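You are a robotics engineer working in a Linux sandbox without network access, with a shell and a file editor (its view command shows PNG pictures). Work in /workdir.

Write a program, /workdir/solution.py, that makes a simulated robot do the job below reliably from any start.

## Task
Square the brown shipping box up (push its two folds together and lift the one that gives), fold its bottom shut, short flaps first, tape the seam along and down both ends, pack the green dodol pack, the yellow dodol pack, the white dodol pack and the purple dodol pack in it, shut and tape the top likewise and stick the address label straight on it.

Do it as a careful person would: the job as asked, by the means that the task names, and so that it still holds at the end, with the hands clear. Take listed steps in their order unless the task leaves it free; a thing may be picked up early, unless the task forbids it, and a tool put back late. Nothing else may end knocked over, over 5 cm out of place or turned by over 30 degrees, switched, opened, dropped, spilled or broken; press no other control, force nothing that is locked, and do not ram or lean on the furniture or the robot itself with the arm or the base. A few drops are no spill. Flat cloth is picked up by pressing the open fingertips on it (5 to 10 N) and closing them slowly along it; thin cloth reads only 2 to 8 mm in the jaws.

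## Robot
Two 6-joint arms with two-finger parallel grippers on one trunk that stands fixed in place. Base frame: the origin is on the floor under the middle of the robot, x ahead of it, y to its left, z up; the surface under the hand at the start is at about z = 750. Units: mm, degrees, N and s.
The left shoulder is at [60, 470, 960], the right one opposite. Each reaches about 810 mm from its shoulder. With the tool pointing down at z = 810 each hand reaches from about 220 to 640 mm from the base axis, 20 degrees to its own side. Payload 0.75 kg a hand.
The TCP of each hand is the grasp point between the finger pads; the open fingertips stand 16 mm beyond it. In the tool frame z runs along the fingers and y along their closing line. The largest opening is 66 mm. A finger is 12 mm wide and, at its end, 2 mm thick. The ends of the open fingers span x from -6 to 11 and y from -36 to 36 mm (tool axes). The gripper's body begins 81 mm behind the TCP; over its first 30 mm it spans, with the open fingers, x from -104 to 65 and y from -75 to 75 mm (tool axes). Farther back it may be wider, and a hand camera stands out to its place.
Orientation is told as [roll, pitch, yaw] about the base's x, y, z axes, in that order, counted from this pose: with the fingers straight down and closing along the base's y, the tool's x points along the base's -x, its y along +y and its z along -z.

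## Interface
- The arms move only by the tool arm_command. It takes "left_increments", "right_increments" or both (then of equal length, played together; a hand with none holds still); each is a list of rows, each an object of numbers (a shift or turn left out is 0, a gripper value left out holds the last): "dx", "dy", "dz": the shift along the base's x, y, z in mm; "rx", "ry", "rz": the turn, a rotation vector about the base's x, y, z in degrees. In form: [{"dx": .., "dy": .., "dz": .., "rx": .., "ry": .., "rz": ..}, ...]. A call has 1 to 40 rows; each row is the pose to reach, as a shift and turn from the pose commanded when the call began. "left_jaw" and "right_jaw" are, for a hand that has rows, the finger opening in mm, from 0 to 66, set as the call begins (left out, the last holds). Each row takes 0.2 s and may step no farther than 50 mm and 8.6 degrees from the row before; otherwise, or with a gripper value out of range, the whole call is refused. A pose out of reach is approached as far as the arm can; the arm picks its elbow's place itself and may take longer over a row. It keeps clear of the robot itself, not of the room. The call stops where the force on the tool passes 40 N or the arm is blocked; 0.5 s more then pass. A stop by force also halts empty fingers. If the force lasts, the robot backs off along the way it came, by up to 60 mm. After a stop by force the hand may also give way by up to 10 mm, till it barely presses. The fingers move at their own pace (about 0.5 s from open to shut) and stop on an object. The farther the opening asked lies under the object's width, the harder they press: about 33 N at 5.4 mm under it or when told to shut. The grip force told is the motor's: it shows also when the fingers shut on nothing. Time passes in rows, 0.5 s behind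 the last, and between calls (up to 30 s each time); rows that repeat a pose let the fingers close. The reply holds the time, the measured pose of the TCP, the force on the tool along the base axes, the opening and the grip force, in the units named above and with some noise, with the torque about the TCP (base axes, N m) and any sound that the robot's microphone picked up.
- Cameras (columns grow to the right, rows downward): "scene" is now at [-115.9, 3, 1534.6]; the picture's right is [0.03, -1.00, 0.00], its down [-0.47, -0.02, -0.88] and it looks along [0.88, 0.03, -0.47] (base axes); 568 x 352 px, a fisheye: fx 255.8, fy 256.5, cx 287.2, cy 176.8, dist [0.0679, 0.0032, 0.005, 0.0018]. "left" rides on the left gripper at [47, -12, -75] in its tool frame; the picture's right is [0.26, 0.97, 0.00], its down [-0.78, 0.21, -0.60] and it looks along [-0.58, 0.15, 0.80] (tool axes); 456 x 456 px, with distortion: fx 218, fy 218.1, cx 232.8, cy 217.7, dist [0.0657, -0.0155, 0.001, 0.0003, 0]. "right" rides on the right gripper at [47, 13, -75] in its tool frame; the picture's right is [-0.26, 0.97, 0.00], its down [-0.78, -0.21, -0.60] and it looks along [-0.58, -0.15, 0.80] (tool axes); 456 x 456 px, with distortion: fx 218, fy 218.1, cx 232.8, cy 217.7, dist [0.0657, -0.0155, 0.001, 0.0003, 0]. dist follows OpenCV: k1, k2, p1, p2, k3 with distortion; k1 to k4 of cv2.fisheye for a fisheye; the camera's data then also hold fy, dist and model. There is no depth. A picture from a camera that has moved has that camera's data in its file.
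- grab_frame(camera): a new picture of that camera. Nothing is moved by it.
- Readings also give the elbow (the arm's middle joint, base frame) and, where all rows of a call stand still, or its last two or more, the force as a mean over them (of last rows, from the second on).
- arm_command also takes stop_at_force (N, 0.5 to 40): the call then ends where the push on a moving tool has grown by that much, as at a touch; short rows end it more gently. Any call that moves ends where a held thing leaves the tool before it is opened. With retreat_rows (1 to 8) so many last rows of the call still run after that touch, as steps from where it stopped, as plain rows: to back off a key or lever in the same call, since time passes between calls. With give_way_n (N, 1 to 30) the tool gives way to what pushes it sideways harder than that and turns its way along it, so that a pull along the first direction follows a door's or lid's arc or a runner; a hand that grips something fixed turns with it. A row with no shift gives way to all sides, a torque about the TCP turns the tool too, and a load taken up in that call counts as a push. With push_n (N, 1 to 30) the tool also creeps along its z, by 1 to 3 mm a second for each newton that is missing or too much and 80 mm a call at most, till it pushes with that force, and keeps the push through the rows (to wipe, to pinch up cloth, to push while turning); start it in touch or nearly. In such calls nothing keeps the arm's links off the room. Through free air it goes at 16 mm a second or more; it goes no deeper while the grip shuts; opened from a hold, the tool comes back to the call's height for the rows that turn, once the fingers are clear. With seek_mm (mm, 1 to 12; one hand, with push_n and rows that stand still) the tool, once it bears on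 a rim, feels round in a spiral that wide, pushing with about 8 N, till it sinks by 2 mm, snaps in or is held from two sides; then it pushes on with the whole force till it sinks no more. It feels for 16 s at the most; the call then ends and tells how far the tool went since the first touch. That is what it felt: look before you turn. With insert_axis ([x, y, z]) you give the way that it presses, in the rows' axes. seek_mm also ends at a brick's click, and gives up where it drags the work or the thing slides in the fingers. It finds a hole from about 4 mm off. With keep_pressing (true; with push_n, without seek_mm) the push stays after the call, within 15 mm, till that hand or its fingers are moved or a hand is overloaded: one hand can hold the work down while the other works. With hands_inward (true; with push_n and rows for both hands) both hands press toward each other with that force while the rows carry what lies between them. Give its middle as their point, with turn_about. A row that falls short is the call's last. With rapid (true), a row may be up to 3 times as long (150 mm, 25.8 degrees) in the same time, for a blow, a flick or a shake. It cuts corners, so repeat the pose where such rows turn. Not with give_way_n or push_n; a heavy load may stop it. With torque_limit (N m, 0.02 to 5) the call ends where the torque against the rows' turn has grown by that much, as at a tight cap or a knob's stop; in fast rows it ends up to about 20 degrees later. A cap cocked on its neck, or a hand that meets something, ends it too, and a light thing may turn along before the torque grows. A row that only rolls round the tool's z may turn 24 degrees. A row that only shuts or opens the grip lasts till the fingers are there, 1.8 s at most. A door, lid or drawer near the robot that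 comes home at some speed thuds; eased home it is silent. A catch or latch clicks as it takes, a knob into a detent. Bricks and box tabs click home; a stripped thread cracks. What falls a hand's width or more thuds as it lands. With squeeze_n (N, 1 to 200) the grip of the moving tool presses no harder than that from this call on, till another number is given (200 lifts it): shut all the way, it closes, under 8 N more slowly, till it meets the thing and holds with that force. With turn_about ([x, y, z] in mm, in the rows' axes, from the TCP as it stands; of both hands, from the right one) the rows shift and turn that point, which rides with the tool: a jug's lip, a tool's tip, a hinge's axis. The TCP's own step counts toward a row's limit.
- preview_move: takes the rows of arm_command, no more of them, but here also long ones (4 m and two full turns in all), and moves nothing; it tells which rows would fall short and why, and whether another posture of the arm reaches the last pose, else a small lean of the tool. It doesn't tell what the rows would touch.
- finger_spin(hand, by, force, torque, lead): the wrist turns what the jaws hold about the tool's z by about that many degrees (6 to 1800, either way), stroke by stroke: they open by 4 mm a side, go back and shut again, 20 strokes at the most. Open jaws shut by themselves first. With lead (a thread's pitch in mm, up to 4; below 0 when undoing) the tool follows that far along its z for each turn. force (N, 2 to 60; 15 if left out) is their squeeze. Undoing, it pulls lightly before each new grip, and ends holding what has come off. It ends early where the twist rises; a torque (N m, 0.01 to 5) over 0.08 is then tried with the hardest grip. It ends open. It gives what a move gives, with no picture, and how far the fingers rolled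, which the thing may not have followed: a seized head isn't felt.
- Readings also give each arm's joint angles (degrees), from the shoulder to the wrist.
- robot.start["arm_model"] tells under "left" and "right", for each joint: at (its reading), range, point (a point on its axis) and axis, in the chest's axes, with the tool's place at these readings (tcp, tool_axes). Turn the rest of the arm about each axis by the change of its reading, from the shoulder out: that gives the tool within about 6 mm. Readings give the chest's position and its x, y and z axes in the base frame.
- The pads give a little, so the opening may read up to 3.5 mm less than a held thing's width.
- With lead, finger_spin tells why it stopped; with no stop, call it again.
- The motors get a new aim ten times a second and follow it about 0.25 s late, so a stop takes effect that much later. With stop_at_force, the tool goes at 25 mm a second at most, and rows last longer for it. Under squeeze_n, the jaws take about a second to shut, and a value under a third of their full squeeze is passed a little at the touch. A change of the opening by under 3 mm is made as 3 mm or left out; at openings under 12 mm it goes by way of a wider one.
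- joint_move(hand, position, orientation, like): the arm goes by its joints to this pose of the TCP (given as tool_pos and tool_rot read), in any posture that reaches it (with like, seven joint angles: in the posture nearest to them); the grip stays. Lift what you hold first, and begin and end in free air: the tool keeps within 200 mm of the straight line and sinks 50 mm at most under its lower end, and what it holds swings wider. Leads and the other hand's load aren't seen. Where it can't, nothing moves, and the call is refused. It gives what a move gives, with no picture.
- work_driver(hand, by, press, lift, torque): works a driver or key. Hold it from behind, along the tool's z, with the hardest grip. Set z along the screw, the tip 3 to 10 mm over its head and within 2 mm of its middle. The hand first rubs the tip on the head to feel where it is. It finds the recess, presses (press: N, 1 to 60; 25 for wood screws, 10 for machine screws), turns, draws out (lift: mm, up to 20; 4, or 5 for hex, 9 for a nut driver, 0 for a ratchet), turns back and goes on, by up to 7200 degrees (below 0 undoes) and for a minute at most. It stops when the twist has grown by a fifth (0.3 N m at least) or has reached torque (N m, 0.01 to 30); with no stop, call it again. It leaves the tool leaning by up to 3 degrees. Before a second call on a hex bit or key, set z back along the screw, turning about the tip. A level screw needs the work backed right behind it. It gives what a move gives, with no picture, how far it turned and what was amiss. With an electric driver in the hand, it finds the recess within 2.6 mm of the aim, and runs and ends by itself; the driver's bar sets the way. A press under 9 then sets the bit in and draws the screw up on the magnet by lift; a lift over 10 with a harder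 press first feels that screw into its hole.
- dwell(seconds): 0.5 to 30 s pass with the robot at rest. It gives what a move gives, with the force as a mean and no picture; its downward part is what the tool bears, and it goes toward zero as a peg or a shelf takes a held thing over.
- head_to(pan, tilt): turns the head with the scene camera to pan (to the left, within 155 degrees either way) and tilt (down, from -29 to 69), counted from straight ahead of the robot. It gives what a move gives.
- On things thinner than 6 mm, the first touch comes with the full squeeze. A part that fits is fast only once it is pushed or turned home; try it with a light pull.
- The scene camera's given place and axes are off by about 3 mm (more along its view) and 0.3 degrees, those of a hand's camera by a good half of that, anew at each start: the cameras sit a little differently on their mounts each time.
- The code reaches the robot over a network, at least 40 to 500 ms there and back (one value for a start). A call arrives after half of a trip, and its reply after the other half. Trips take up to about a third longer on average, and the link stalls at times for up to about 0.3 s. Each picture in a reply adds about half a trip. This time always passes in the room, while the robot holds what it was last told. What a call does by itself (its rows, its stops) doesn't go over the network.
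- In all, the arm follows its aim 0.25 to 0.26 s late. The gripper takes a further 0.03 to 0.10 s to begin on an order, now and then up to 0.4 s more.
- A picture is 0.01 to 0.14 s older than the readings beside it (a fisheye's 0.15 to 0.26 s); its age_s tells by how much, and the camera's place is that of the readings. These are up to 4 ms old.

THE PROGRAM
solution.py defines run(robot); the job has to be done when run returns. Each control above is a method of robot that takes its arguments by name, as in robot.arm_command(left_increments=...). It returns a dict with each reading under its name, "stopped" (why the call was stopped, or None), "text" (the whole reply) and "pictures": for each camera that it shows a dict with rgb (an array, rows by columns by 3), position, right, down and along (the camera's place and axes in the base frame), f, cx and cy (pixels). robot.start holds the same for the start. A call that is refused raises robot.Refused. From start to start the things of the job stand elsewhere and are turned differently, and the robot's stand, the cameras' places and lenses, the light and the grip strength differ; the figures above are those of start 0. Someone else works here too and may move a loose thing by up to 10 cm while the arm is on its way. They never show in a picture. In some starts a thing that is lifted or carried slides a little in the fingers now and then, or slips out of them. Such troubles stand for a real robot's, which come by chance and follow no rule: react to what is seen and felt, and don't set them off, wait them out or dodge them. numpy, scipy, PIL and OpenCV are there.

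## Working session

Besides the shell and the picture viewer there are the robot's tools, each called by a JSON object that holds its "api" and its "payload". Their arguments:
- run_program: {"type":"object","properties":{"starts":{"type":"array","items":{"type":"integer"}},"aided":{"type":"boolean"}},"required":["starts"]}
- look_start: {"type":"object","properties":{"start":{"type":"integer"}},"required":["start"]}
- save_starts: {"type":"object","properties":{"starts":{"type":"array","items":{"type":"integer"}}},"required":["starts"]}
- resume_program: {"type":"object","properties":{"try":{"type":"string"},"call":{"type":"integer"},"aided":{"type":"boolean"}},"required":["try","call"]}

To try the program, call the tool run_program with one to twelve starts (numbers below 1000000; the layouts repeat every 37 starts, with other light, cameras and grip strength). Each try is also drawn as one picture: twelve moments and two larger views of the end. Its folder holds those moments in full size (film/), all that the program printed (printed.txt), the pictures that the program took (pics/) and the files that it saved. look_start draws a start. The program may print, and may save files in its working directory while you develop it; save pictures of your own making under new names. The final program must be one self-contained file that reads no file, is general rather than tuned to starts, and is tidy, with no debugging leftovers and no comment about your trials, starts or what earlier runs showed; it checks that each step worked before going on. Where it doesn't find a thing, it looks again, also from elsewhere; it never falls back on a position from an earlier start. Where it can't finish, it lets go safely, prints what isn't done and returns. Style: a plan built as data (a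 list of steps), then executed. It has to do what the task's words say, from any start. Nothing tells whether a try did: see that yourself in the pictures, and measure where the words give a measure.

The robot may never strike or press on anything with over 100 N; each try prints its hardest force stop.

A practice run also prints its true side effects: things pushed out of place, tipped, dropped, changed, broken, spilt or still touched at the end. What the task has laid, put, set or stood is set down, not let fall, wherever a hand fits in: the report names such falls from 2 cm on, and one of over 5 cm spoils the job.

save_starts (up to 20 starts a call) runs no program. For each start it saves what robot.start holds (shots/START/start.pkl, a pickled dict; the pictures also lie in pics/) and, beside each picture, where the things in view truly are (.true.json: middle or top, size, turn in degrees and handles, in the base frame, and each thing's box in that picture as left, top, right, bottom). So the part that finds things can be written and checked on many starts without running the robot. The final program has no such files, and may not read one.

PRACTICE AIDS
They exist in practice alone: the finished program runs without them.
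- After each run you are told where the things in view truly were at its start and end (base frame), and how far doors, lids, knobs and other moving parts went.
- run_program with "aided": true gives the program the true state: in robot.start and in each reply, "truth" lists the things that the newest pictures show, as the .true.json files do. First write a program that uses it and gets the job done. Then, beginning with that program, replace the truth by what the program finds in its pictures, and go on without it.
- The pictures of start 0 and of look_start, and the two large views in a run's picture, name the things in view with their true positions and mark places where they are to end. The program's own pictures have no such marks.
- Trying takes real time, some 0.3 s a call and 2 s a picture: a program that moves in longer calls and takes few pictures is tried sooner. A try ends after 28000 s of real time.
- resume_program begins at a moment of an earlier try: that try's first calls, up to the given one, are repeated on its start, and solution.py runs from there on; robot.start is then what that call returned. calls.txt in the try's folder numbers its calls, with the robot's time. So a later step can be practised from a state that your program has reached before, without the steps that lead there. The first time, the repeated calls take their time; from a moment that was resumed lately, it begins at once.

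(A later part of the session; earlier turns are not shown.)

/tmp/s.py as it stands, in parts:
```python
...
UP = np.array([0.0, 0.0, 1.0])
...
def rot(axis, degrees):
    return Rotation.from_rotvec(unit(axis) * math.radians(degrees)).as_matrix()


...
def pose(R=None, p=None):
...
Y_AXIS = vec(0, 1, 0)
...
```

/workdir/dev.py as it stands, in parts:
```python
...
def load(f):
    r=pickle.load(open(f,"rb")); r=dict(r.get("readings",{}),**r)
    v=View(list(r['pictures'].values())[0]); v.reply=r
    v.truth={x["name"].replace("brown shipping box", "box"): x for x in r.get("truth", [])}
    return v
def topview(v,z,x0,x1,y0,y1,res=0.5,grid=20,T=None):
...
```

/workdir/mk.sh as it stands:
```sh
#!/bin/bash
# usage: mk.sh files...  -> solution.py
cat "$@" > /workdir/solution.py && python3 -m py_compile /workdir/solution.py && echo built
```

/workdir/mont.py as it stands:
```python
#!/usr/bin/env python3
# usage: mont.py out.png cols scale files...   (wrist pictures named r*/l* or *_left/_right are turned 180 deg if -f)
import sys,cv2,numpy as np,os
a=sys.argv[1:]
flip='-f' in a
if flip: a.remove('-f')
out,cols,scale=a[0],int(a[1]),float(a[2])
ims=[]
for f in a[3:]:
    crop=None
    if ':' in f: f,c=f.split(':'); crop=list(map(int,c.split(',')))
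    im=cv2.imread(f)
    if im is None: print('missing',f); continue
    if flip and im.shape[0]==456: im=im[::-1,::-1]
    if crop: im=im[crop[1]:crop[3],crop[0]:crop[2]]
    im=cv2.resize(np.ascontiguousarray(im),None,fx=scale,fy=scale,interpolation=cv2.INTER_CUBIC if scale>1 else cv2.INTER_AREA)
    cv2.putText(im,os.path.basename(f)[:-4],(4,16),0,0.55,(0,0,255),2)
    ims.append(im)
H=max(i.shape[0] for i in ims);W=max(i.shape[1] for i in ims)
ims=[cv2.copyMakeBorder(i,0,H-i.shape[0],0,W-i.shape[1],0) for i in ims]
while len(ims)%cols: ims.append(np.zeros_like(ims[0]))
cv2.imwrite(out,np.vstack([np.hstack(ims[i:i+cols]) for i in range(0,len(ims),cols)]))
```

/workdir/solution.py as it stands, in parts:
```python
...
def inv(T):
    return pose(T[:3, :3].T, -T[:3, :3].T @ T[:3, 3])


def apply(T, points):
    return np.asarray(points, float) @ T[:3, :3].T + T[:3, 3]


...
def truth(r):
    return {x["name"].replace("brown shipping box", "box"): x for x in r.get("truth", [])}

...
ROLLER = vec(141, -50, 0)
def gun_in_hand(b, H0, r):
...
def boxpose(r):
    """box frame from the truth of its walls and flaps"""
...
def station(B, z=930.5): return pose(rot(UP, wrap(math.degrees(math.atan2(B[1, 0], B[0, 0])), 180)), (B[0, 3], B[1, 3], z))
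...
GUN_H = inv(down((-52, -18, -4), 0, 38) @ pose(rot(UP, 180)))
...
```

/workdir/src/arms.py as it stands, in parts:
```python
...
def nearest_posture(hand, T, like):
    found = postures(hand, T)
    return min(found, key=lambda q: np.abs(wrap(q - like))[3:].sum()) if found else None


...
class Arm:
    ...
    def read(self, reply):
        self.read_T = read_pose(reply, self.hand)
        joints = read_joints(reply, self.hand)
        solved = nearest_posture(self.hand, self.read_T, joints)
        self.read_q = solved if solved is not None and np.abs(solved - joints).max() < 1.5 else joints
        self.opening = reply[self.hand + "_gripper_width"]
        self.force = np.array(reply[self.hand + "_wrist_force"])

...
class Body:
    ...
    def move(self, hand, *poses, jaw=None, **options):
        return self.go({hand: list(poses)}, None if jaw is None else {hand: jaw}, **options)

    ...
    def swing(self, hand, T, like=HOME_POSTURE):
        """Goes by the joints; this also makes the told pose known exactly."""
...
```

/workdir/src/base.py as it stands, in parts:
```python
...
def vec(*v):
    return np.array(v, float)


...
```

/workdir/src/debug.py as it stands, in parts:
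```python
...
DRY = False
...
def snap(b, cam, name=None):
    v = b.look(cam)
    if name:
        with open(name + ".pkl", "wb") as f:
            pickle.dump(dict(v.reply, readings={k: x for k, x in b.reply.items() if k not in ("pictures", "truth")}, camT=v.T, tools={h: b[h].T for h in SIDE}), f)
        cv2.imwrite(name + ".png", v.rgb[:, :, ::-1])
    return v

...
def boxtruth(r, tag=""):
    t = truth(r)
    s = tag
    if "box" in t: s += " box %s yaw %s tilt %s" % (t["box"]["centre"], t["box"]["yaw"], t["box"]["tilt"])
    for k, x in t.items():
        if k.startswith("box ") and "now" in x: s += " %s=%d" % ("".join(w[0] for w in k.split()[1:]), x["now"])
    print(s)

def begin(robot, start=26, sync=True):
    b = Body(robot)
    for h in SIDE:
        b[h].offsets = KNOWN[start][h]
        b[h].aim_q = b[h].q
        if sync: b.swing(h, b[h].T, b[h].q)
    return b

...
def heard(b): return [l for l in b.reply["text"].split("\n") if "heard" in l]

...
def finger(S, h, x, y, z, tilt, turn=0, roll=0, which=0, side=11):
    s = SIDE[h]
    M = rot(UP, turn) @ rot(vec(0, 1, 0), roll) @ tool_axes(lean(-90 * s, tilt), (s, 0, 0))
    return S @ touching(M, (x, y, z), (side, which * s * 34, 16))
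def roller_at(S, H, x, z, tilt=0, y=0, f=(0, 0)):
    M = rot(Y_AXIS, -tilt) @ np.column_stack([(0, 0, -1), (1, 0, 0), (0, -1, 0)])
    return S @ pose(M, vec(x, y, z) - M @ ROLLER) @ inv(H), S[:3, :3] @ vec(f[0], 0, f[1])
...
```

{"api": "resume_program", "payload": {"try": "032_start26", "call": 197, "aided": true}}

```text
start 26: the program ran to its end; ended at 692 s after 30 calls; force stops 0; side effects: order left is still touched; order front bottom is still touched; order gun is still touched; picture: runs/034_start26/film.png
truly, at the start (base frame, mm): brown shipping box middle [440.0, -97.0, 752.0], turned -90.0 degrees; green dodol pack middle [346.0, 207.0, 768.0], turned -170.0 degrees; brown shipping box inside top [398.0, -97.0, 833.0], turned -90.0 degrees; yellow dodol pack middle [330.0, 98.0, 768.0], turned 0.0 degrees; white dodol pack middle [467.0, 196.0, 768.0], turned -100.0 degrees; purple dodol pack middle [448.0, 98.0, 768.0], turned 6.0 degrees; address label middle [563.0, 158.0, 825.0], turned -90.0 degrees; brown shipping box left bottom flap middle [355.0, -67.0, 758.0], turned to 0.0 degrees (shut 90.0, open 0.0); brown shipping box front bottom flap middle [351.0, -97.0, 752.0], turned to 0.0 degrees (shut 90.0, open 0.0); brown shipping box left wall middle [440.0, -67.0, 758.0], turned to 2.0 degrees (shut 90.0, open 0.0); brown shipping box back bottom flap middle [351.0, -257.0, 761.0], turned to 0.0 degrees (shut 90.0, open 0.0); brown shipping box back wall middle [440.0, -257.0, 761.0], turned to 178.0 degrees (shut 90.0, open 0.0); brown shipping box left top flap middle [525.0, -67.0, 758.0], turned to 0.0 degrees (shut 90.0, open 0.0); brown shipping box front top flap middle [529.0, -97.0, 752.0], turned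 to 0.0 degrees (shut 90.0, open 0.0); brown shipping box back top flap middle [529.0, -257.0, 761.0], turned to 0.0 degrees (shut 90.0, open 0.0); label feeder middle [601.0, 158.0, 787.0], turned -90.0 degrees
truly, at the end (base frame, mm): brown shipping box middle [429.0, 3.0, 879.0], turned 167.0 degrees; green dodol pack middle [346.0, 207.0, 768.0], turned -170.0 degrees; brown shipping box inside top [411.0, -76.0, 921.0], turned 167.0 degrees; yellow dodol pack middle [330.0, 98.0, 768.0], turned 0.0 degrees; white dodol pack middle [467.0, 196.0, 768.0], turned -100.0 degrees; purple dodol pack middle [449.0, 111.0, 768.0], turned 2.0 degrees; address label middle [563.0, 158.0, 825.0], turned -90.0 degrees; red tape gun middle [170.0, -134.0, 1098.0], turned -24.0 degrees; brown shipping box front bottom flap middle [420.0, -36.0, 927.0], turned to 90.5 degrees (shut 90.0, open 0.0); brown shipping box left wall middle [521.0, -101.0, 879.0], turned to 90.2 degrees (shut 90.0, open 0.0); brown shipping box back bottom flap middle [403.0, -117.0, 927.0], turned to 90.4 degrees (shut 90.0, open 0.0); brown shipping box right bottom flap middle [342.0, -61.0, 920.0], turned to 94.4 degrees (shut 90.0, open 0.0); brown shipping box right wall middle [302.0, -52.0, 879.0], turned to 90.2 degrees (shut 90.0, open 0.0); brown shipping box right top flap middle [302.0, -52.0, 794.0], turned to 0.0 degrees (shut 90.0, open 0.0); label feeder middle [601.0, 158.0, 787.0], turned -90.0 degrees; shipping box leaflet middle [819.0, -177.0, 883.0], turned -90.0 degrees
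truly, parts that move: brown shipping box left bottom flap turns from 90 (shut) to 0 (open) degrees: 0 at the start, 0 to 96.1 on the way, 96.1 at the end; brown shipping box front bottom flap turns from 90 (shut) to 0 (open) degrees: 0 at the start, 0 to 90.6 on the way, 90.5 at the end; brown shipping box left wall turns from 90 (shut) to 0 (open) degrees: 2 at the start, 2 to 91.1 on the way, 90.2 at the end; brown shipping box back bottom flap turns from 90 (shut) to 0 (open) degrees: 0 at the start, 0 to 90.5 on the way, 90.4 at the end; brown shipping box back wall turns from 90 (shut) to 0 (open) degrees: 178 at the start, 88.9 to 178 on the way, 89.8 at the end; brown shipping box left top flap turns from 90 (shut) to 0 (open) degrees: 0 at the start, 0 to 0 on the way, -0 at the end; brown shipping box front top flap turns from 90 (shut) to 0 (open) degrees: 0 at the start, 0 to 0 on the way, 0 at the end; brown shipping box back top flap turns from 90 (shut) to 0 (open) degrees: 0 at the start, 0 to 1 on the way, 1 at the end
0, -0.0, -1.0] n 9 err 0.2
    box [  0.   -0.  -51.5] L [90.6 66.8  5. ]
in hand [-0.4 -2.6  1.8 -2.9  0.1 -0.4] 0.1
touch roller [-100.2   -4.1  -18.4] F [-3.3  0.6 -4.4] [] q [-0.7 -1.4 -0.4 -1.7  0.6 -2.2]
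box at [409.8 -75.7 879. ] x [0.97, -0.23, 0.0] z [0.0, 0.0, -1.0] n 9 err 0.6
    box [ 19.1 -15.  -51.5] L [91.9 68.5  5.5]
in hand [ 3.6 -2.9  0.9 -2.2 -0.3  2.9] 0.9
wall roller [-99.3  -3.3 -38.6] F [-4.8 -0.1  1.2] [] q [-0.7 -0.7  0.1 -1.6  0.2 -1.9]
box at [410.  -76.1 879. ] x [0.97, -0.23, -0.0] z [-0.0, -0.0, -1.0] n 9 err 0.9
    box [ 19.5 -15.2 -51.5] L [91.9 68.5  5.4]
in hand [ 4.3 -3.4  1.6 -2.1 -0.6  3.4] 1.0
wall2 roller [-98.   -4.7 -65.8] F [-5.1  1.3  0.6] [] q [-0.6 -0.7  0.2 -1.7 -0.1 -1.7]
box at [410.  -76.2 879. ] x [0.97, -0.23, -0.0] z [-0.0, 0.0, -1.0] n 9 err 0.8
    box [ 19.5 -15.3 -51.5] L [92.  68.5  5.4]
in hand [ 4.8 -2.9  1.9 -2.1 -0.5  3.7] 1.1
t40 roller [-103.8   -1.6  -62.5] F [-10.7  10.4  -3.2] ['heard: snap'] q [-1.  -2.5 -0.2 -0.6  0.3 -2.4]
box at [410.  -76.3 879. ] x [0.97, -0.23, 0.0] z [-0.0, -0.0, -1.0] n 8 err 0.7
    box [ 19.6 -15.4 -51.5] L [92.1 68.6  5.4]
in hand [ 5.4 -2.4  1.5 -2.  -0.2  4. ] 1.2
t30 roller [-112.1   -0.6  -60.1] F [-10.6   7.6  -0.3] [] q [-1.4 -1.9 -0.2 -0.9  0.3 -2.8]
box at [411.6 -76.6 879. ] x [0.98, -0.22, -0.0] z [-0.0, 0.0, -1.0] n 8 err 0.5
    box [ 21.1 -15.  -51.5] L [92.5 69.4  5.3]
in hand [ 5.8 -3.   1.4 -1.6 -0.4  4.2] 1.3
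t20 roller [-118.9    0.5  -55.8] F [-9.3  1.6 -0.3] [] q [-1.7 -1.6 -0.2 -0.5 -0.2 -3.2]
box at [411.5 -76.7 879. ] x [0.98, -0.22, -0.0] z [-0.0, 0.0, -1.0] n 9 err 0.5
    box [ 21.1 -15.2 -51.5] L [92.5 69.5  5.3]
in hand [ 6.8 -2.7  0.9 -0.7 -0.3  5. ] 1.5
off roller [-147.8   -0.6  -58.1] F [  4.  -11.3  -6.7] [] q [ 0.  -0.3 -1.8 -0.2  0.2 -1.1]
box at [411.5 -76.7 879. ] x [0.98, -0.22, -0.0] z [-0.0, 0.0, -1.0] n 9 err 0.5
    box [ 21.1 -15.2 -51.5] L [92.7 69.5  5.4]
in hand [ 0.4 -1.6  1.  -1.  -0.8  0.5] 0.5
away roller [-176.6    0.5  -64.1] F [  4.5 -11.1  -8.2] [] q [ 0.2 -0.6 -1.1 -1.  -0.2 -0.1]
box at [411.5 -76.7 879. ] x [0.98, -0.22, -0.0] z [-0.0, 0.0, -1.0] n 9 err 0.5
    box [ 21.1 -15.2 -51.5] L [92.6 69.4  5.4]
in hand [-0.4 -1.   1.6 -1.5 -0.4  0.1] 0.2
away2 roller [-176.4 -163.2   15.9] F [-4.3  8.4  0.4] [] q [ 0.2 -1.7 -0.2 -0.9  0.2 -0.3]
box at [411.6 -76.8 879. ] x [0.98, -0.22, 0.0] z [0.0, 0.0, -1.0] n 9 err 0.5
    box [ 21.2 -15.2 -51.5] L [92.5 69.5  5.4]
in hand [ 0.  -2.   0.7 -2.3 -0.5  0.2] 0.3
```

```bash
cd /workdir/runs/034_start26; head -20 printed.txt | grep -v "^box at"; python3 ../../mont.py /workdir/v/a.png 4 2.2 side.png:200,40,380,260 top2.png:200,40,380,260 edge2.png:200,40,380,260 touch.png:200,40,380,260 wall2.png:200,40,380,260 t40.png:200,40,380,260 away.png:200,40,380,260 away2.png:200,40,380,260
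```

```text
 box [430.0, 21.0, 879.0] yaw 157.0 tilt 90 bbf=90 fbf=90 rbf=94 lbf=96 bw=89 rw=90 lw=90 rtf=0
in hand [-2.1 10.8  0.5  2.  -0.3  0.8] 0.2
hook tip [116.9  66.3 -11.7] at corner [array([107.9,  87.1,  -7.3]), array([115.9,  80.8,   8.7]), array([104.5,  94.9,  -6.1])]
[ 34.8  53.5  46.6  63.6  58.7 -67.8]
 box [430.0, 21.0, 879.0] yaw 157.0 tilt 90 lbf=96 lw=90 fbf=90 bbf=90 ltf=0 rbf=94 bw=89 rw=90
top2 roller [-118.3   -0.7    0.8] F [ 4.8 -7.5 -2.6] ['heard: rip'] q [-0.  -0.2 -1.1 -0.7  0.7 -0.5]
    box [  0.   -0.  -51.5] L [90.7 66.9  5. ]
in hand [ 0.1 -2.4  2.1 -2.6  0.2 -0.6] 0.2
edge2 roller [-131.    -2.4  -11.1] F [0.7 1.9 0. ] [] q [ 0.1 -0.7  0.  -1.4  0.2 -0.7]
    box [  0.   -0.  -51.5] L [90.6 66.8  5. ]
in hand [-0.4 -2.6  1.8 -2.9  0.1 -0.4] 0.1
touch roller [-100.2   -4.1  -18.4] F [-3.3  0.6 -4.4] [] q [-0.7 -1.4 -0.4 -1.7  0.6 -2.2]
    box [ 19.1 -15.  -51.5] L [91.9 68.5  5.5]
in hand [ 3.6 -2.9  0.9 -2.2 -0.3  2.9] 0.9
wall roller [-99.3  -3.3 -38.6] F [-4.8 -0.1  1.2] [] q [-0.7 -0.7  0.1 -1.6  0.2 -1.9]
```

View /workdir/v/a.png

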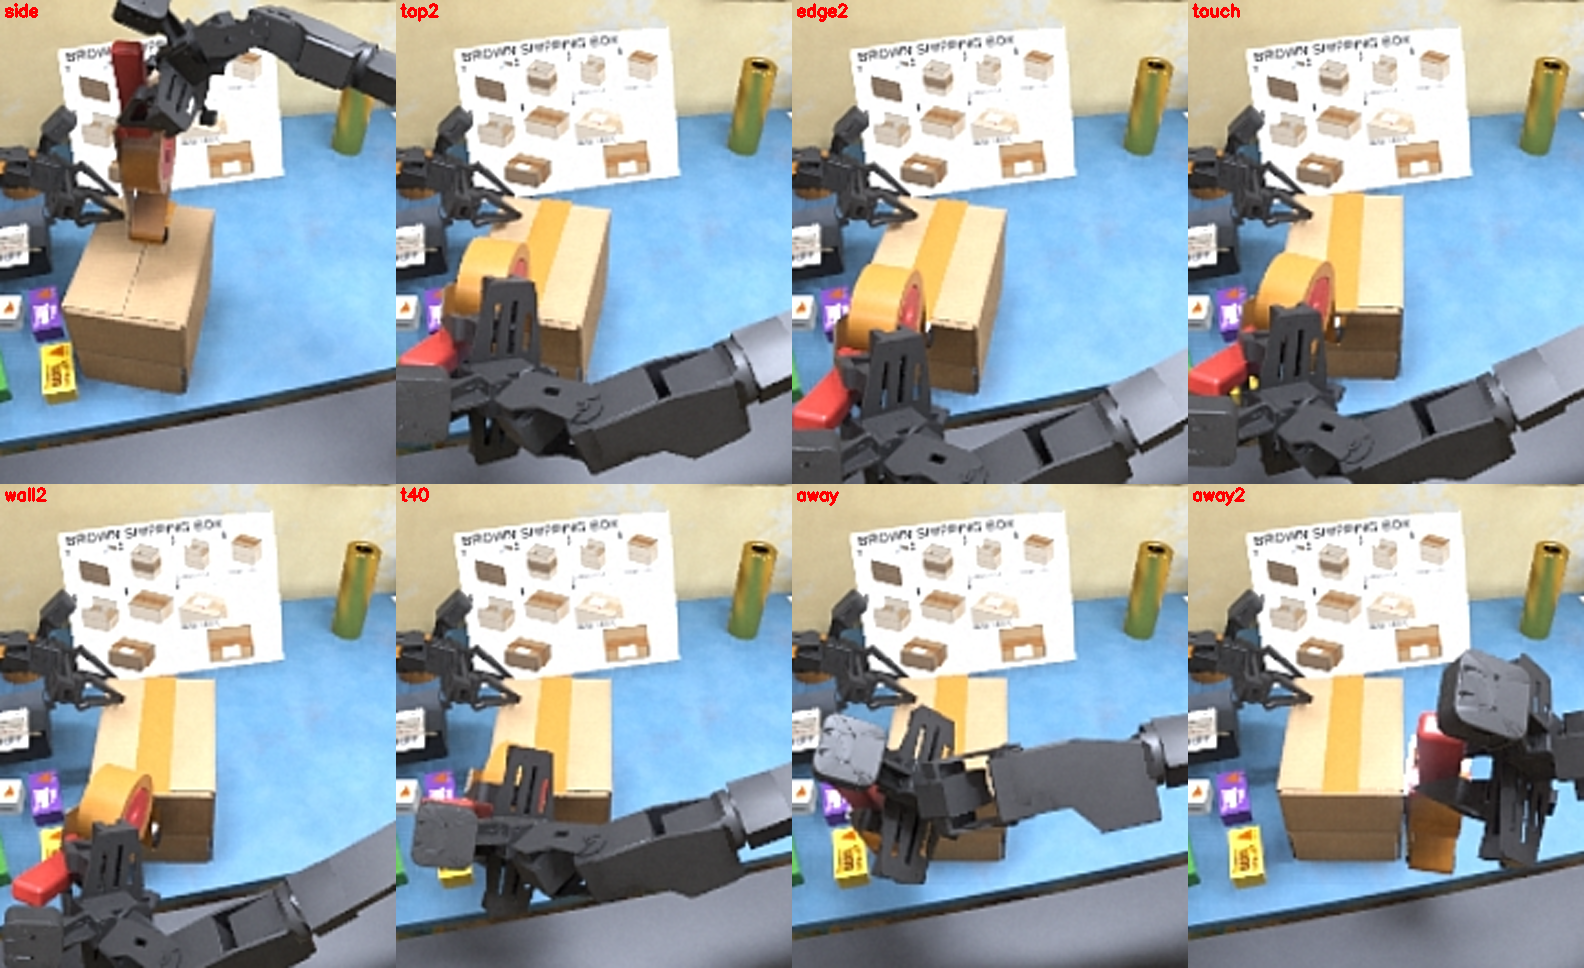

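```bash
cd /workdir; cat > /tmp/q.py <<'EOF'
exec(open('/workdir/dev.py').read())
S=pose(rot(UP,-19.2),(435.5,-65.5,930.5))
out=[]
for n,T,rng in (('far',S,(0,-20,140,-90,90)),('far',S@pose(rot(Y_AXIS,90),(113.5,0,0)),(0,-20,140,-90,90)),('near',S,(0,-140,20,-90,90)),('s3',S,(0,-130,130,-90,90))):
    v=load('runs/033_start26/%s.pkl'%n); v.T=v.reply['camT']
    out.append(topview(v,*rng,res=0.45,T=T))
h=max(o.shape[0] for o in out)
cv2.imwrite('v/a.png',np.hstack([np.pad(o,((0,h-o.shape[0]),(0,0),(0,0))) for o in out]))
EOF
python3 /tmp/q.py; cat runs/029_start26/printed.txt | cut -c1-160 | grep roller
```

```text
touch0 roller [99.6  2.1 10. ] F [15.9  9.5  5.7] []
roll0 roller [44.6  2.7  9.2] F [13.1  8.4  4. ] ['heard: rip']
lift0 roller [ 43.  -60.7  48.3] F [12.8  8.6  0.8] []
touch1 roller [99.6  5.   9.4] F [13.7  8.1  8.4] ['heard: snap, rip']
roll1 roller [48.3  3.9  8.9] F [12.2  7.1  7.4] ['heard: rip, rip']
lift1 roller [ 42.5 -60.8  47.5] F [12.8  9.   1.1] []
```

View /workdir/v/a.png

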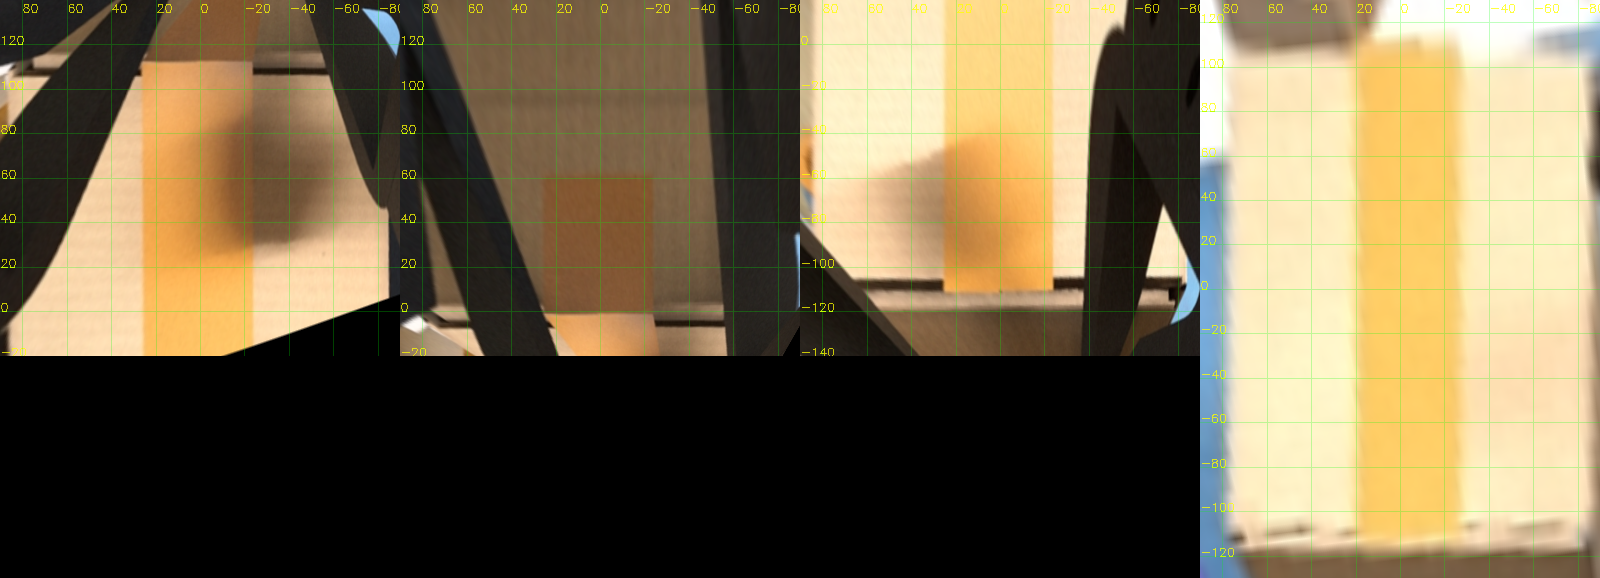

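```bash
cd /workdir; cat > /tmp/q.py <<'EOF'
import runpy,pickle,io,contextlib
globals().update(runpy.run_path('/workdir/solution.py'))
class O: pass
for run,names in (('032',"touch up edge top top2 edge2 wall t40 t30 t20"),('034',"top2 edge2 touch wall wall2 t40 t30 t20 off")):
  for n in names.split():
    r=pickle.load(open('runs/%s_start26/%s.pkl'%(run,n),'rb'))
    o=O(); o.T=r['tools']['right']
    with contextlib.redirect_stdout(io.StringIO()):
        S=station(boxpose(r)); H=gun_in_hand({'right':o},pose(None,(10,0,1))@GUN_H,r)
    G=inv(S)@o.T@H
    x=truth(r)['red tape gun']
    print(run,n,'roller',apply(G,ROLLER),'ends',apply(G,ROLLER+(0,0,25))[0].round(1),apply(G,ROLLER-(0,0,25))[0].round(1),'blade',apply(G,(129.5,-26,0)),'hub',apply(G,(35.5,8,0)),'tilt %.1f'%math.degrees(math.atan2(G[0,0],-G[2,0])),'axis',G[:3,2].round(2).tolist())
EOF
python3 /tmp/q.py; cd runs/031_start26; python3 ../../mont.py /workdir/v/a.png 2 2 -f gun0.png gun2.png
```

```text
032 touch roller [123.5   7.9 -58.5] ends 125.9 121.0 blade [146.   10.4 -44.6] hub [170.   14.7  52.4] tilt 5.9 axis [0.1, -0.99, 0.02]
032 up roller [123.    9.2 -11.6] ends 125.7 120.3 blade [145.4  11.9   2.4] hub [168.5  16.3  99.6] tilt 6.4 axis [0.11, -0.99, 0.02]
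032 edge roller [116.9   3.4   4. ] ends 118.1 115.7 blade [139.2   4.2  18.5] hub [160.7   3.5 116.1] tilt 7.4 axis [0.05, -1.0, -0.02]
032 top roller [32.   3.3 10. ] ends 32.2 31.7 blade [53.7  3.4 25.4] hub [ 71.4   3.2 123.7] tilt 9.7 axis [0.01, -1.0, -0.0]
032 top2 roller [-107.2    0.6    9.6] ends -107.0 -107.5 blade [-101.3    0.7   35.6] hub [-153.8    0.2  120.6] tilt 51.5 axis [0.01, -1.0, 0.0]
032 edge2 roller [-120.5    3.3    2.7] ends -121.9 -119.2 blade [-116.8    2.6   29. ] hub [-176.1    4.5  109.5] tilt 56.3 axis [-0.06, -1.0, -0.02]
032 wall roller [-144.1   -7.7  -62.5] ends -148.3 -140.0 blade [-139.3   -7.7  -36.3] hub [-194.1    4.    46.4] tilt 53.5 axis [-0.17, -0.99, 0.03]
032 t40 roller [-145.   -10.3  -62.2] ends -148.8 -141.2 blade [-133.5  -10.9  -38.2] hub [-165.1   -1.6   56.2] tilt 38.4 axis [-0.15, -0.99, 0.05]
032 t30 roller [-143.7   -4.1  -62.6] ends -147.0 -140.4 blade [-128.5   -5.4  -40.8] hub [-144.6   -0.4   57.7] tilt 29.1 axis [-0.13, -0.99, 0.03]
032 t20 roller [-148.4    1.4  -59. ] ends -150.8 -146.0 blade [-129.8   -0.2  -40. ] hub [-129.9    0.5   59.9] tilt 19.8 axis [-0.1, -1.0, 0.01]
034 top2 roller [-120.5   -1.7    3.1] ends -120.6 -120.3 blade [-114.    -1.7   28.9] hub [-164.7   -1.5  115.1] tilt 50.4 axis [-0.01, -1.0, -0.0]
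034 edge2 roller [-133.9   -1.7   -9.3] ends -134.0 -133.9 blade [-129.6   -1.8   17. ] hub [-187.1   -1.7   98.7] tilt 55.0 axis [-0.0, -1.0, -0.0]
034 touch roller [-128.6   22.5  -22.8] ends -135.8 -121.3 blade [-123.2   21.3    3.2] hub [-174.3   38.4   87.4] tilt 51.2 axis [-0.29, -0.96, 0.02]
034 wall roller [-130.5   22.   -44.5] ends -138.2 -122.8 blade [-124.9   20.7  -18.6] hub [-174.9   38.3   66.2] tilt 50.4 axis [-0.31, -0.95, 0.02]
034 wall2 roller [-130.6   18.8  -72.7] ends -138.6 -122.6 blade [-125.    17.4  -46.8] hub [-174.6   35.8   38. ] tilt 50.2 axis [-0.32, -0.95, 0.02]
034 t40 roller [-137.1   21.3  -66. ] ends -144.7 -129.5 blade [-125.2   18.5  -42.4] hub [-152.2   30.8   53.1] tilt 35.3 axis [-0.3, -0.95, 0.04]
034 t30 roller [-148.    24.3  -60.9] ends -155.5 -140.5 blade [-132.    20.4  -40. ] hub [-140.8   28.8   59.2] tilt 24.4 axis [-0.3, -0.95, 0.05]
034 t20 roller [-156.3   24.7  -54.3] ends -163.8 -148.7 blade [-136.9   19.9  -36.8] hub [-127.8   24.8   62.6] tilt 13.9 axis [-0.3, -0.95, 0.07]
034 off roller [-167.9   44.4  -57.1] ends -172.6 -163.2 blade [-149.2   40.7  -38.6] hub [-147.    39.2   61.3] tilt 18.3 axis [-0.19, -0.98, -0.01]
```

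View /workdir/v/a.png

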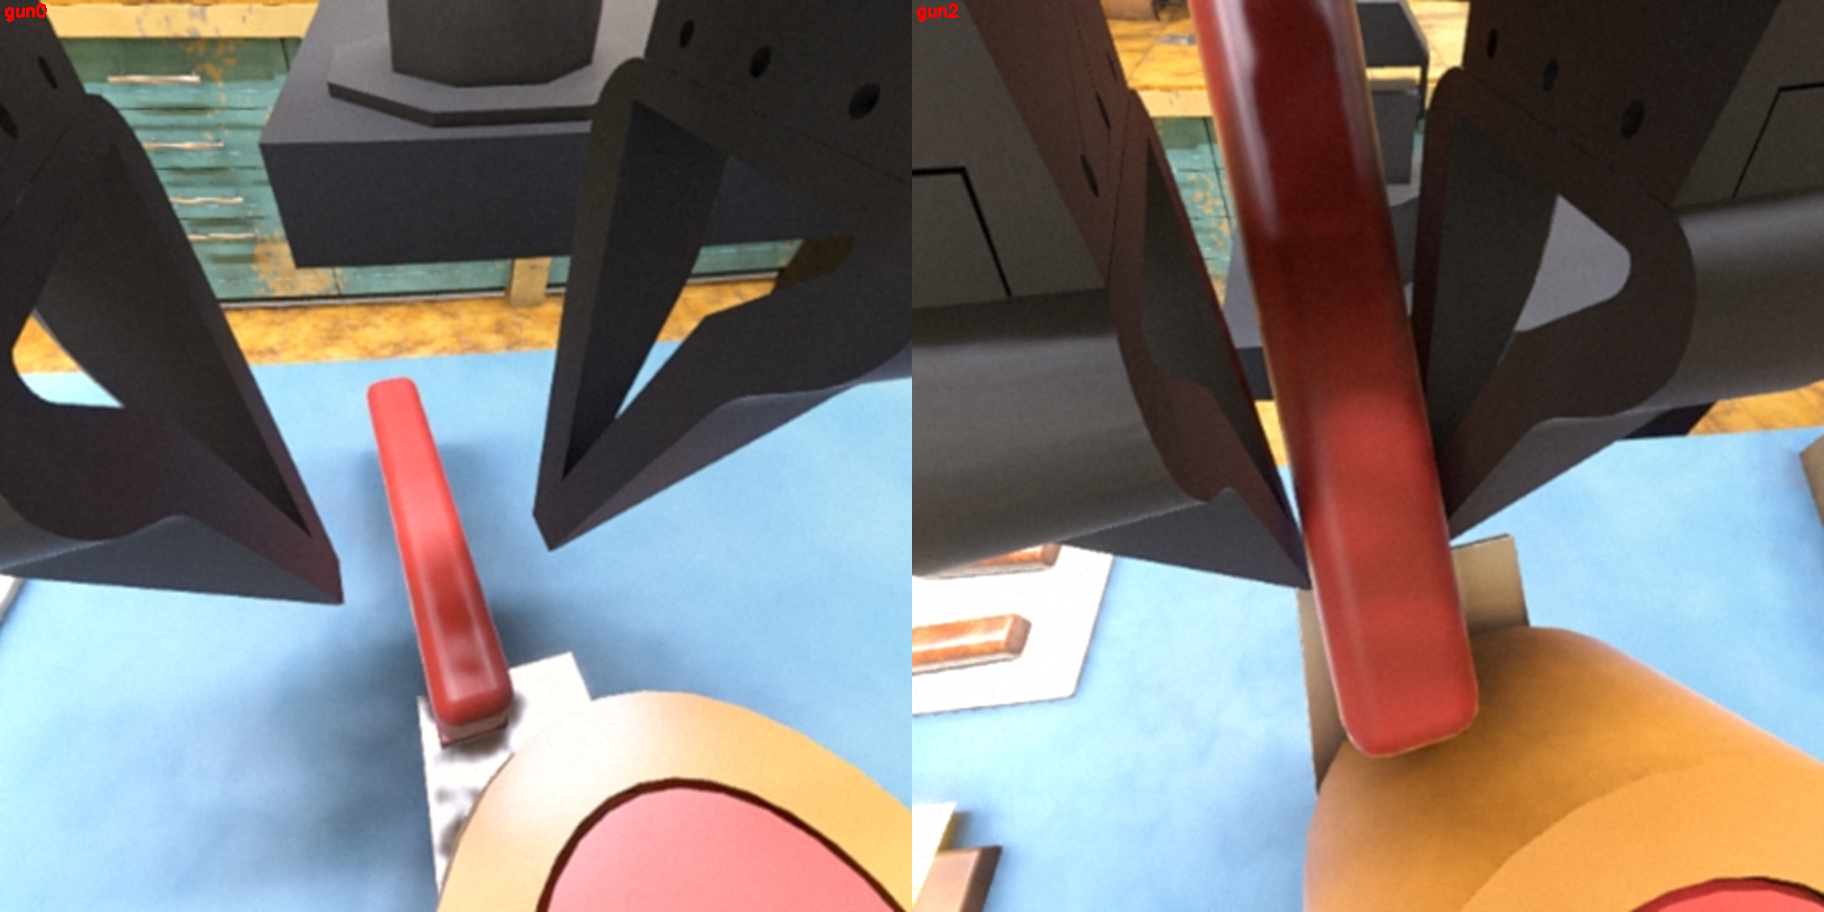

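```bash
cd /workdir
cat > exp/e28.py <<'EOF'

def run(robot):
    b = begin(robot, sync=False)
    R, L = b["right"], b["left"]
    R.load = (0.4, vec(50, 0, 45))
    r = snap(b, "scene", "s0").reply; B = boxpose(r); boxtruth(r)
    S = station(B)
    H = gun_in_hand(b, GUN_H, r)
    R.tip = apply(H, ROLLER)
    at = lambda *a, **k: roller_at(S, H, *a, **k)
    b.swing("right", at(30, 10, 10, f=(0, -6)), R.q)
    def step(tag, *poses, **kw):
        b.move("right", *poses, **dict(dict(step=6, turn=3, hold=2), **kw))
        h = heard(b); r = snap(b, "scene", tag).reply; gun_report(b, tag, r, S, H, h)
    L.tip = vec(11, 0, 16)
    b.swing("left", finger(S, "left", -11, 31, 3, 35, 62, 0, 1), L.q)
    b.move("left", finger(S, "left", -11, 31, 15, 35, 62, 0, 1), finger(S, "left", 10, 90, 40, 50, 30), step=12)
    step("free", at(-30, 10, 30, f=(0, -6)), at(-80, 10, 50, f=(0, -6)))
    if not DRY: S = station(boxpose(snap(b, "scene").reply))
    hold = lambda z: finger(S, "left", 45, 8, z, 50, 25)
    b.move("left", hold(25), hold(0), (hold(0), -16 * UP), step=8)
    step("top2", at(-112, 10, 52, f=(0, -6)))
    step("edge2", at(-118, 8, 52, f=(0, -4)), at(-127, 0, 54, f=(0, -1)), at(-127, -5, 55))
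    step("touch", at(-123.5, -6, 55), at(-123.5, -8, 55, f=(2, 0)))
    step("wall", at(-123.5, -25, 55, f=(2, 0)))
    step("wall2", at(-123.5, -25, 55, f=(4, 0)), at(-123.5, -42, 55, f=(4, 0)))
    step("wall3", at(-123.5, -42, 55, f=(6, 0)), at(-123.5, -60, 55, f=(6, 0)))
    step("t40", at(-124, -60, 40, f=(3, 0)))
    step("t30", at(-128, -60, 30, f=(3, 0)))
    step("away", at(-175, -60, 30), at(-175, 20, 20, -160))
EOF
cat >> src/debug.py <<'EOF'
import io, contextlib
def gun_report(b, tag, r, S, H, h):
    with contextlib.redirect_stdout(io.StringIO()):
        S2 = station(boxpose(r), S[2, 3])
        H2 = gun_in_hand(b, H, r) if not DRY and "red tape gun" in truth(r) else H
    R = b["right"]; G = inv(S2) @ R.T @ H2; D = inv(S) @ S2
    print(tag, "roller", apply(G, ROLLER), "kin", apply(inv(S) @ R.T @ H, ROLLER), "tilt %.0f" % math.degrees(math.atan2(G[0, 0], -G[2, 0])), "skew %.0f" % math.degrees(G[0, 2]), "box", D[:2, 3], "%.1f" % math.degrees(D[1, 0]), h, "dq", nearest_posture("right", R.told, R.read_q) - R.read_q)
EOF
./mk.sh src/base.py src/cam.py src/boxmodel.py src/arms.py src/debug.py exp/e28.py; python3 dry.py runs/032_start26/top.pkl 2>&1 | cut -c1-100 | tail -30
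```

```text
built
box at [398.  -54.5 879. ] x [0.92, -0.39, -0.0] z [-0.0, -0.0, -1.0] n 9 err 0.2
in hand [-2.1 10.5  0.5  1.8 -0.3  0.8] 0.2
free roller [-85.4   4.6  14.8] kin [-85.4   4.6  14.8] tilt 49 skew -0 box [0. 0.] 0.0 ['heard: rip
top2 roller [-117.7    4.3   14.7] kin [-117.7    4.3   14.7] tilt 51 skew -0 box [0. 0.] 0.0 ['hear
edge2 roller [-125.3    3.1    5.9] kin [-125.3    3.1    5.9] tilt 56 skew 0 box [0. 0.] 0.0 ['hear
touch roller [-109.6    2.1    5.5] kin [-109.6    2.1    5.5] tilt 56 skew -1 box [0. 0.] 0.0 ['hea
wall roller [-110.4    2.9  -15.9] kin [-110.4    2.9  -15.9] tilt 56 skew -0 box [0. 0.] 0.0 ['hear
wall2 roller [-99.7   1.8 -31.3] kin [-99.7   1.8 -31.3] tilt 57 skew -1 box [0. 0.] 0.0 ['heard: ri
wall3 roller [-89.2   0.5 -47.8] kin [-89.2   0.5 -47.8] tilt 57 skew -2 box [0. 0.] 0.0 ['heard: ri
t40 roller [-103.5    2.9  -33.6] kin [-103.5    2.9  -33.6] tilt 41 skew -1 box [0. 0.] 0.0 ['heard
t30 roller [-107.1    3.   -34.6] kin [-107.1    3.   -34.6] tilt 31 skew -1 box [0. 0.] 0.0 ['heard
away roller [-172.2 -160.8   28.8] kin [-172.2 -160.8   28.8] tilt 20 skew 0 box [0. 0.] 0.0 ['heard
dry ok, t 681.7000000000002
```

{"api": "resume_program", "payload": {"try": "032_start26", "call": 197, "aided": true}}

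```text
start 26: the program ran to its end; ended at 690 s after 28 calls; force stops 0; side effects: order back bottom is still touched; order front bottom is still touched; order gun is still touched; picture: runs/035_start26/film.png
truly, at the start (base frame, mm): brown shipping box middle [440.0, -97.0, 752.0], turned -90.0 degrees; green dodol pack middle [346.0, 207.0, 768.0], turned -170.0 degrees; brown shipping box inside top [398.0, -97.0, 833.0], turned -90.0 degrees; yellow dodol pack middle [330.0, 98.0, 768.0], turned 0.0 degrees; white dodol pack middle [467.0, 196.0, 768.0], turned -100.0 degrees; purple dodol pack middle [448.0, 98.0, 768.0], turned 6.0 degrees; address label middle [563.0, 158.0, 825.0], turned -90.0 degrees; brown shipping box left bottom flap middle [355.0, -67.0, 758.0], turned to 0.0 degrees (shut 90.0, open 0.0); brown shipping box front bottom flap middle [351.0, -97.0, 752.0], turned to 0.0 degrees (shut 90.0, open 0.0); brown shipping box left wall middle [440.0, -67.0, 758.0], turned to 2.0 degrees (shut 90.0, open 0.0); brown shipping box back bottom flap middle [351.0, -257.0, 761.0], turned to 0.0 degrees (shut 90.0, open 0.0); brown shipping box back wall middle [440.0, -257.0, 761.0], turned to 178.0 degrees (shut 90.0, open 0.0); brown shipping box left top flap middle [525.0, -67.0, 758.0], turned to 0.0 degrees (shut 90.0, open 0.0); brown shipping box front top flap middle [529.0, -97.0, 752.0], turned to 0.0 degrees (shut 90.0, open 0.0); brown shipping box back top flap middle [529.0, -257.0, 761.0], turned to 0.0 degrees (shut 90.0, open 0.0); label feeder middle [601.0, 158.0, 787.0], turned -90.0 degrees
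truly, at the end (base frame, mm): brown shipping box middle [430.0, 21.0, 879.0], turned 157.0 degrees; green dodol pack middle [346.0, 207.0, 768.0], turned -170.0 degrees; brown shipping box inside top [398.0, -54.0, 921.0], turned 157.0 degrees; yellow dodol pack middle [330.0, 98.0, 768.0], turned 0.0 degrees; white dodol pack middle [467.0, 196.0, 768.0], turned -100.0 degrees; purple dodol pack middle [449.0, 111.0, 768.0], turned 2.0 degrees; address label middle [563.0, 158.0, 825.0], turned -90.0 degrees; brown shipping box front bottom flap middle [414.0, -16.0, 927.0], turned to 90.5 degrees (shut 90.0, open 0.0); brown shipping box back bottom flap middle [382.0, -92.0, 927.0], turned to 90.6 degrees (shut 90.0, open 0.0); red tape gun middle [169.0, -131.0, 1094.0], turned -14.0 degrees; brown shipping box right bottom flap middle [333.0, -26.0, 920.0], turned to 94.4 degrees (shut 90.0, open 0.0); brown shipping box back wall middle [366.0, -130.0, 879.0], turned to 89.9 degrees (shut 90.0, open 0.0); brown shipping box right wall middle [295.0, -11.0, 879.0], turned to 90.1 degrees (shut 90.0, open 0.0); brown shipping box back top flap middle [367.0, -129.0, 790.0], turned to 0.9 degrees (shut 90.0, open 0.0); brown shipping box right top flap middle [295.0, -11.0, 794.0], turned to 0.0 degrees (shut 90.0, open 0.0); label feeder middle [601.0, 158.0, 787.0], turned -90.0 degrees
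truly, parts that move: brown shipping box left bottom flap turns from 90 (shut) to 0 (open) degrees: 0 at the start, 0 to 0 on the way, 0 at the end; brown shipping box front bottom flap turns from 90 (shut) to 0 (open) degrees: 0 at the start, 0 to 90.5 on the way, 90.5 at the end; brown shipping box left wall turns from 90 (shut) to 0 (open) degrees: 2 at the start, 2 to 2 on the way, 2 at the end; brown shipping box back bottom flap turns from 90 (shut) to 0 (open) degrees: 0 at the start, 0 to 90.6 on the way, 90.6 at the end; brown shipping box back wall turns from 90 (shut) to 0 (open) degrees: 178 at the start, 89.9 to 178 on the way, 89.9 at the end; brown shipping box left top flap turns from 90 (shut) to 0 (open) degrees: 0 at the start, 0 to 0 on the way, 0 at the end; brown shipping box front top flap turns from 90 (shut) to 0 (open) degrees: 0 at the start, 0 to 0 on the way, 0 at the end; brown shipping box back top flap turns from 90 (shut) to 0 (open) degrees: 0 at the start, 0 to 1.1 on the way, 0.9 at the end
box at [397.9 -54.6 879. ] x [0.92, -0.39, -0.0] z [-0.0, -0.0, -1.0] n 8 err 0.3
 box [430.0, 21.0, 879.0] yaw 157.0 tilt 90 bbf=90 fbf=90 rbf=94 bw=89 rw=90 rtf=0 btf=1
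in hand [-2.1 10.8  0.5  2.  -0.3  0.8] 0.2
free roller [-83.4  -0.1   9.9] kin [-81.2  -0.5   7.2] tilt 50 skew -0 box [0. 0.] -0.0 ['heard: rip'] dq [ 0.2 -0.4 -0.8 -0.3  0.   0.9]
box at [398.  -54.6 879. ] x [0.92, -0.39, -0.0] z [-0.0, -0.0, -1.0] n 6 err 0.3
top2 roller [-120.5   -1.2    2.6] kin [-118.2   -1.5    0.8] tilt 51 skew -0 box [-0. -0.] 0.0 [] dq [ 0.1 -0.6 -0.8 -1.   0.2 -0.1]
edge2 roller [-132.2   -1.5   -7.2] kin [-129.1   -0.4   -7.8] tilt 54 skew -0 box [-0. -0.] 0.0 [] dq [ 0.2 -0.3 -0.5 -1.3  0.6 -0.8]
touch roller [-127.2   -1.7  -14.6] kin [-121.7   -1.5  -13.7] tilt 54 skew -1 box [-0. -0.] 0.0 ['heard: rip'] dq [-0.6 -1.1 -0.1 -1.5  0.2 -1.6]
wall roller [-126.3   -1.   -31.2] kin [-121.6   -1.6  -30.4] tilt 54 skew -0 box [-0. -0.] 0.0 [] dq [-0.5 -0.4 -0.1 -1.7  0.2 -1.3]
wall2 roller [-126.2    0.5  -51.9] kin [-117.4   -0.2  -47.1] tilt 52 skew -2 box [-0. -0.] 0.0 ['heard: rip'] dq [-1.  -0.5  0.1 -1.6  0.5 -1.9]
wall3 roller [-125.1   -2.   -78.2] kin [-107.4   -2.   -64.8] tilt 48 skew -4 box [-0. -0.] 0.0 [] dq [-1.  -0.3 -0.3 -1.4  0.6 -2.7]
t40 roller [-133.4    0.5  -68.8] kin [-114.7   -1.1  -60.3] tilt 35 skew -3 box [-0. -0.] 0.0 [] dq [-0.8 -2.7 -0.1 -0.5  0.  -1.7]
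t30 roller [-145.2    2.   -64.4] kin [-124.1   -0.2  -58.4] tilt 24 skew -3 box [-0. -0.] 0.0 [] dq [-1.1 -2.2 -0.2 -0.4  0.  -2.4]
away roller [-184.8 -153.7   14.4] kin [-176.2 -163.1   14.9] tilt 18 skew 0 box [-0. -0.] 0.0 [] dq [-0.2 -1.8 -0.4 -0.1 -0.  -1.1]
```

```bash
cd /workdir/runs/035_start26; tail -1 calls.txt; python3 ../../mont.py /workdir/v/a.png 4 2.2 free.png:200,40,380,260 wall3.png:200,40,380,260 t30.png:200,40,380,260 away.png:200,40,380,260
```

```text
225 689.9 s grab_frame
```

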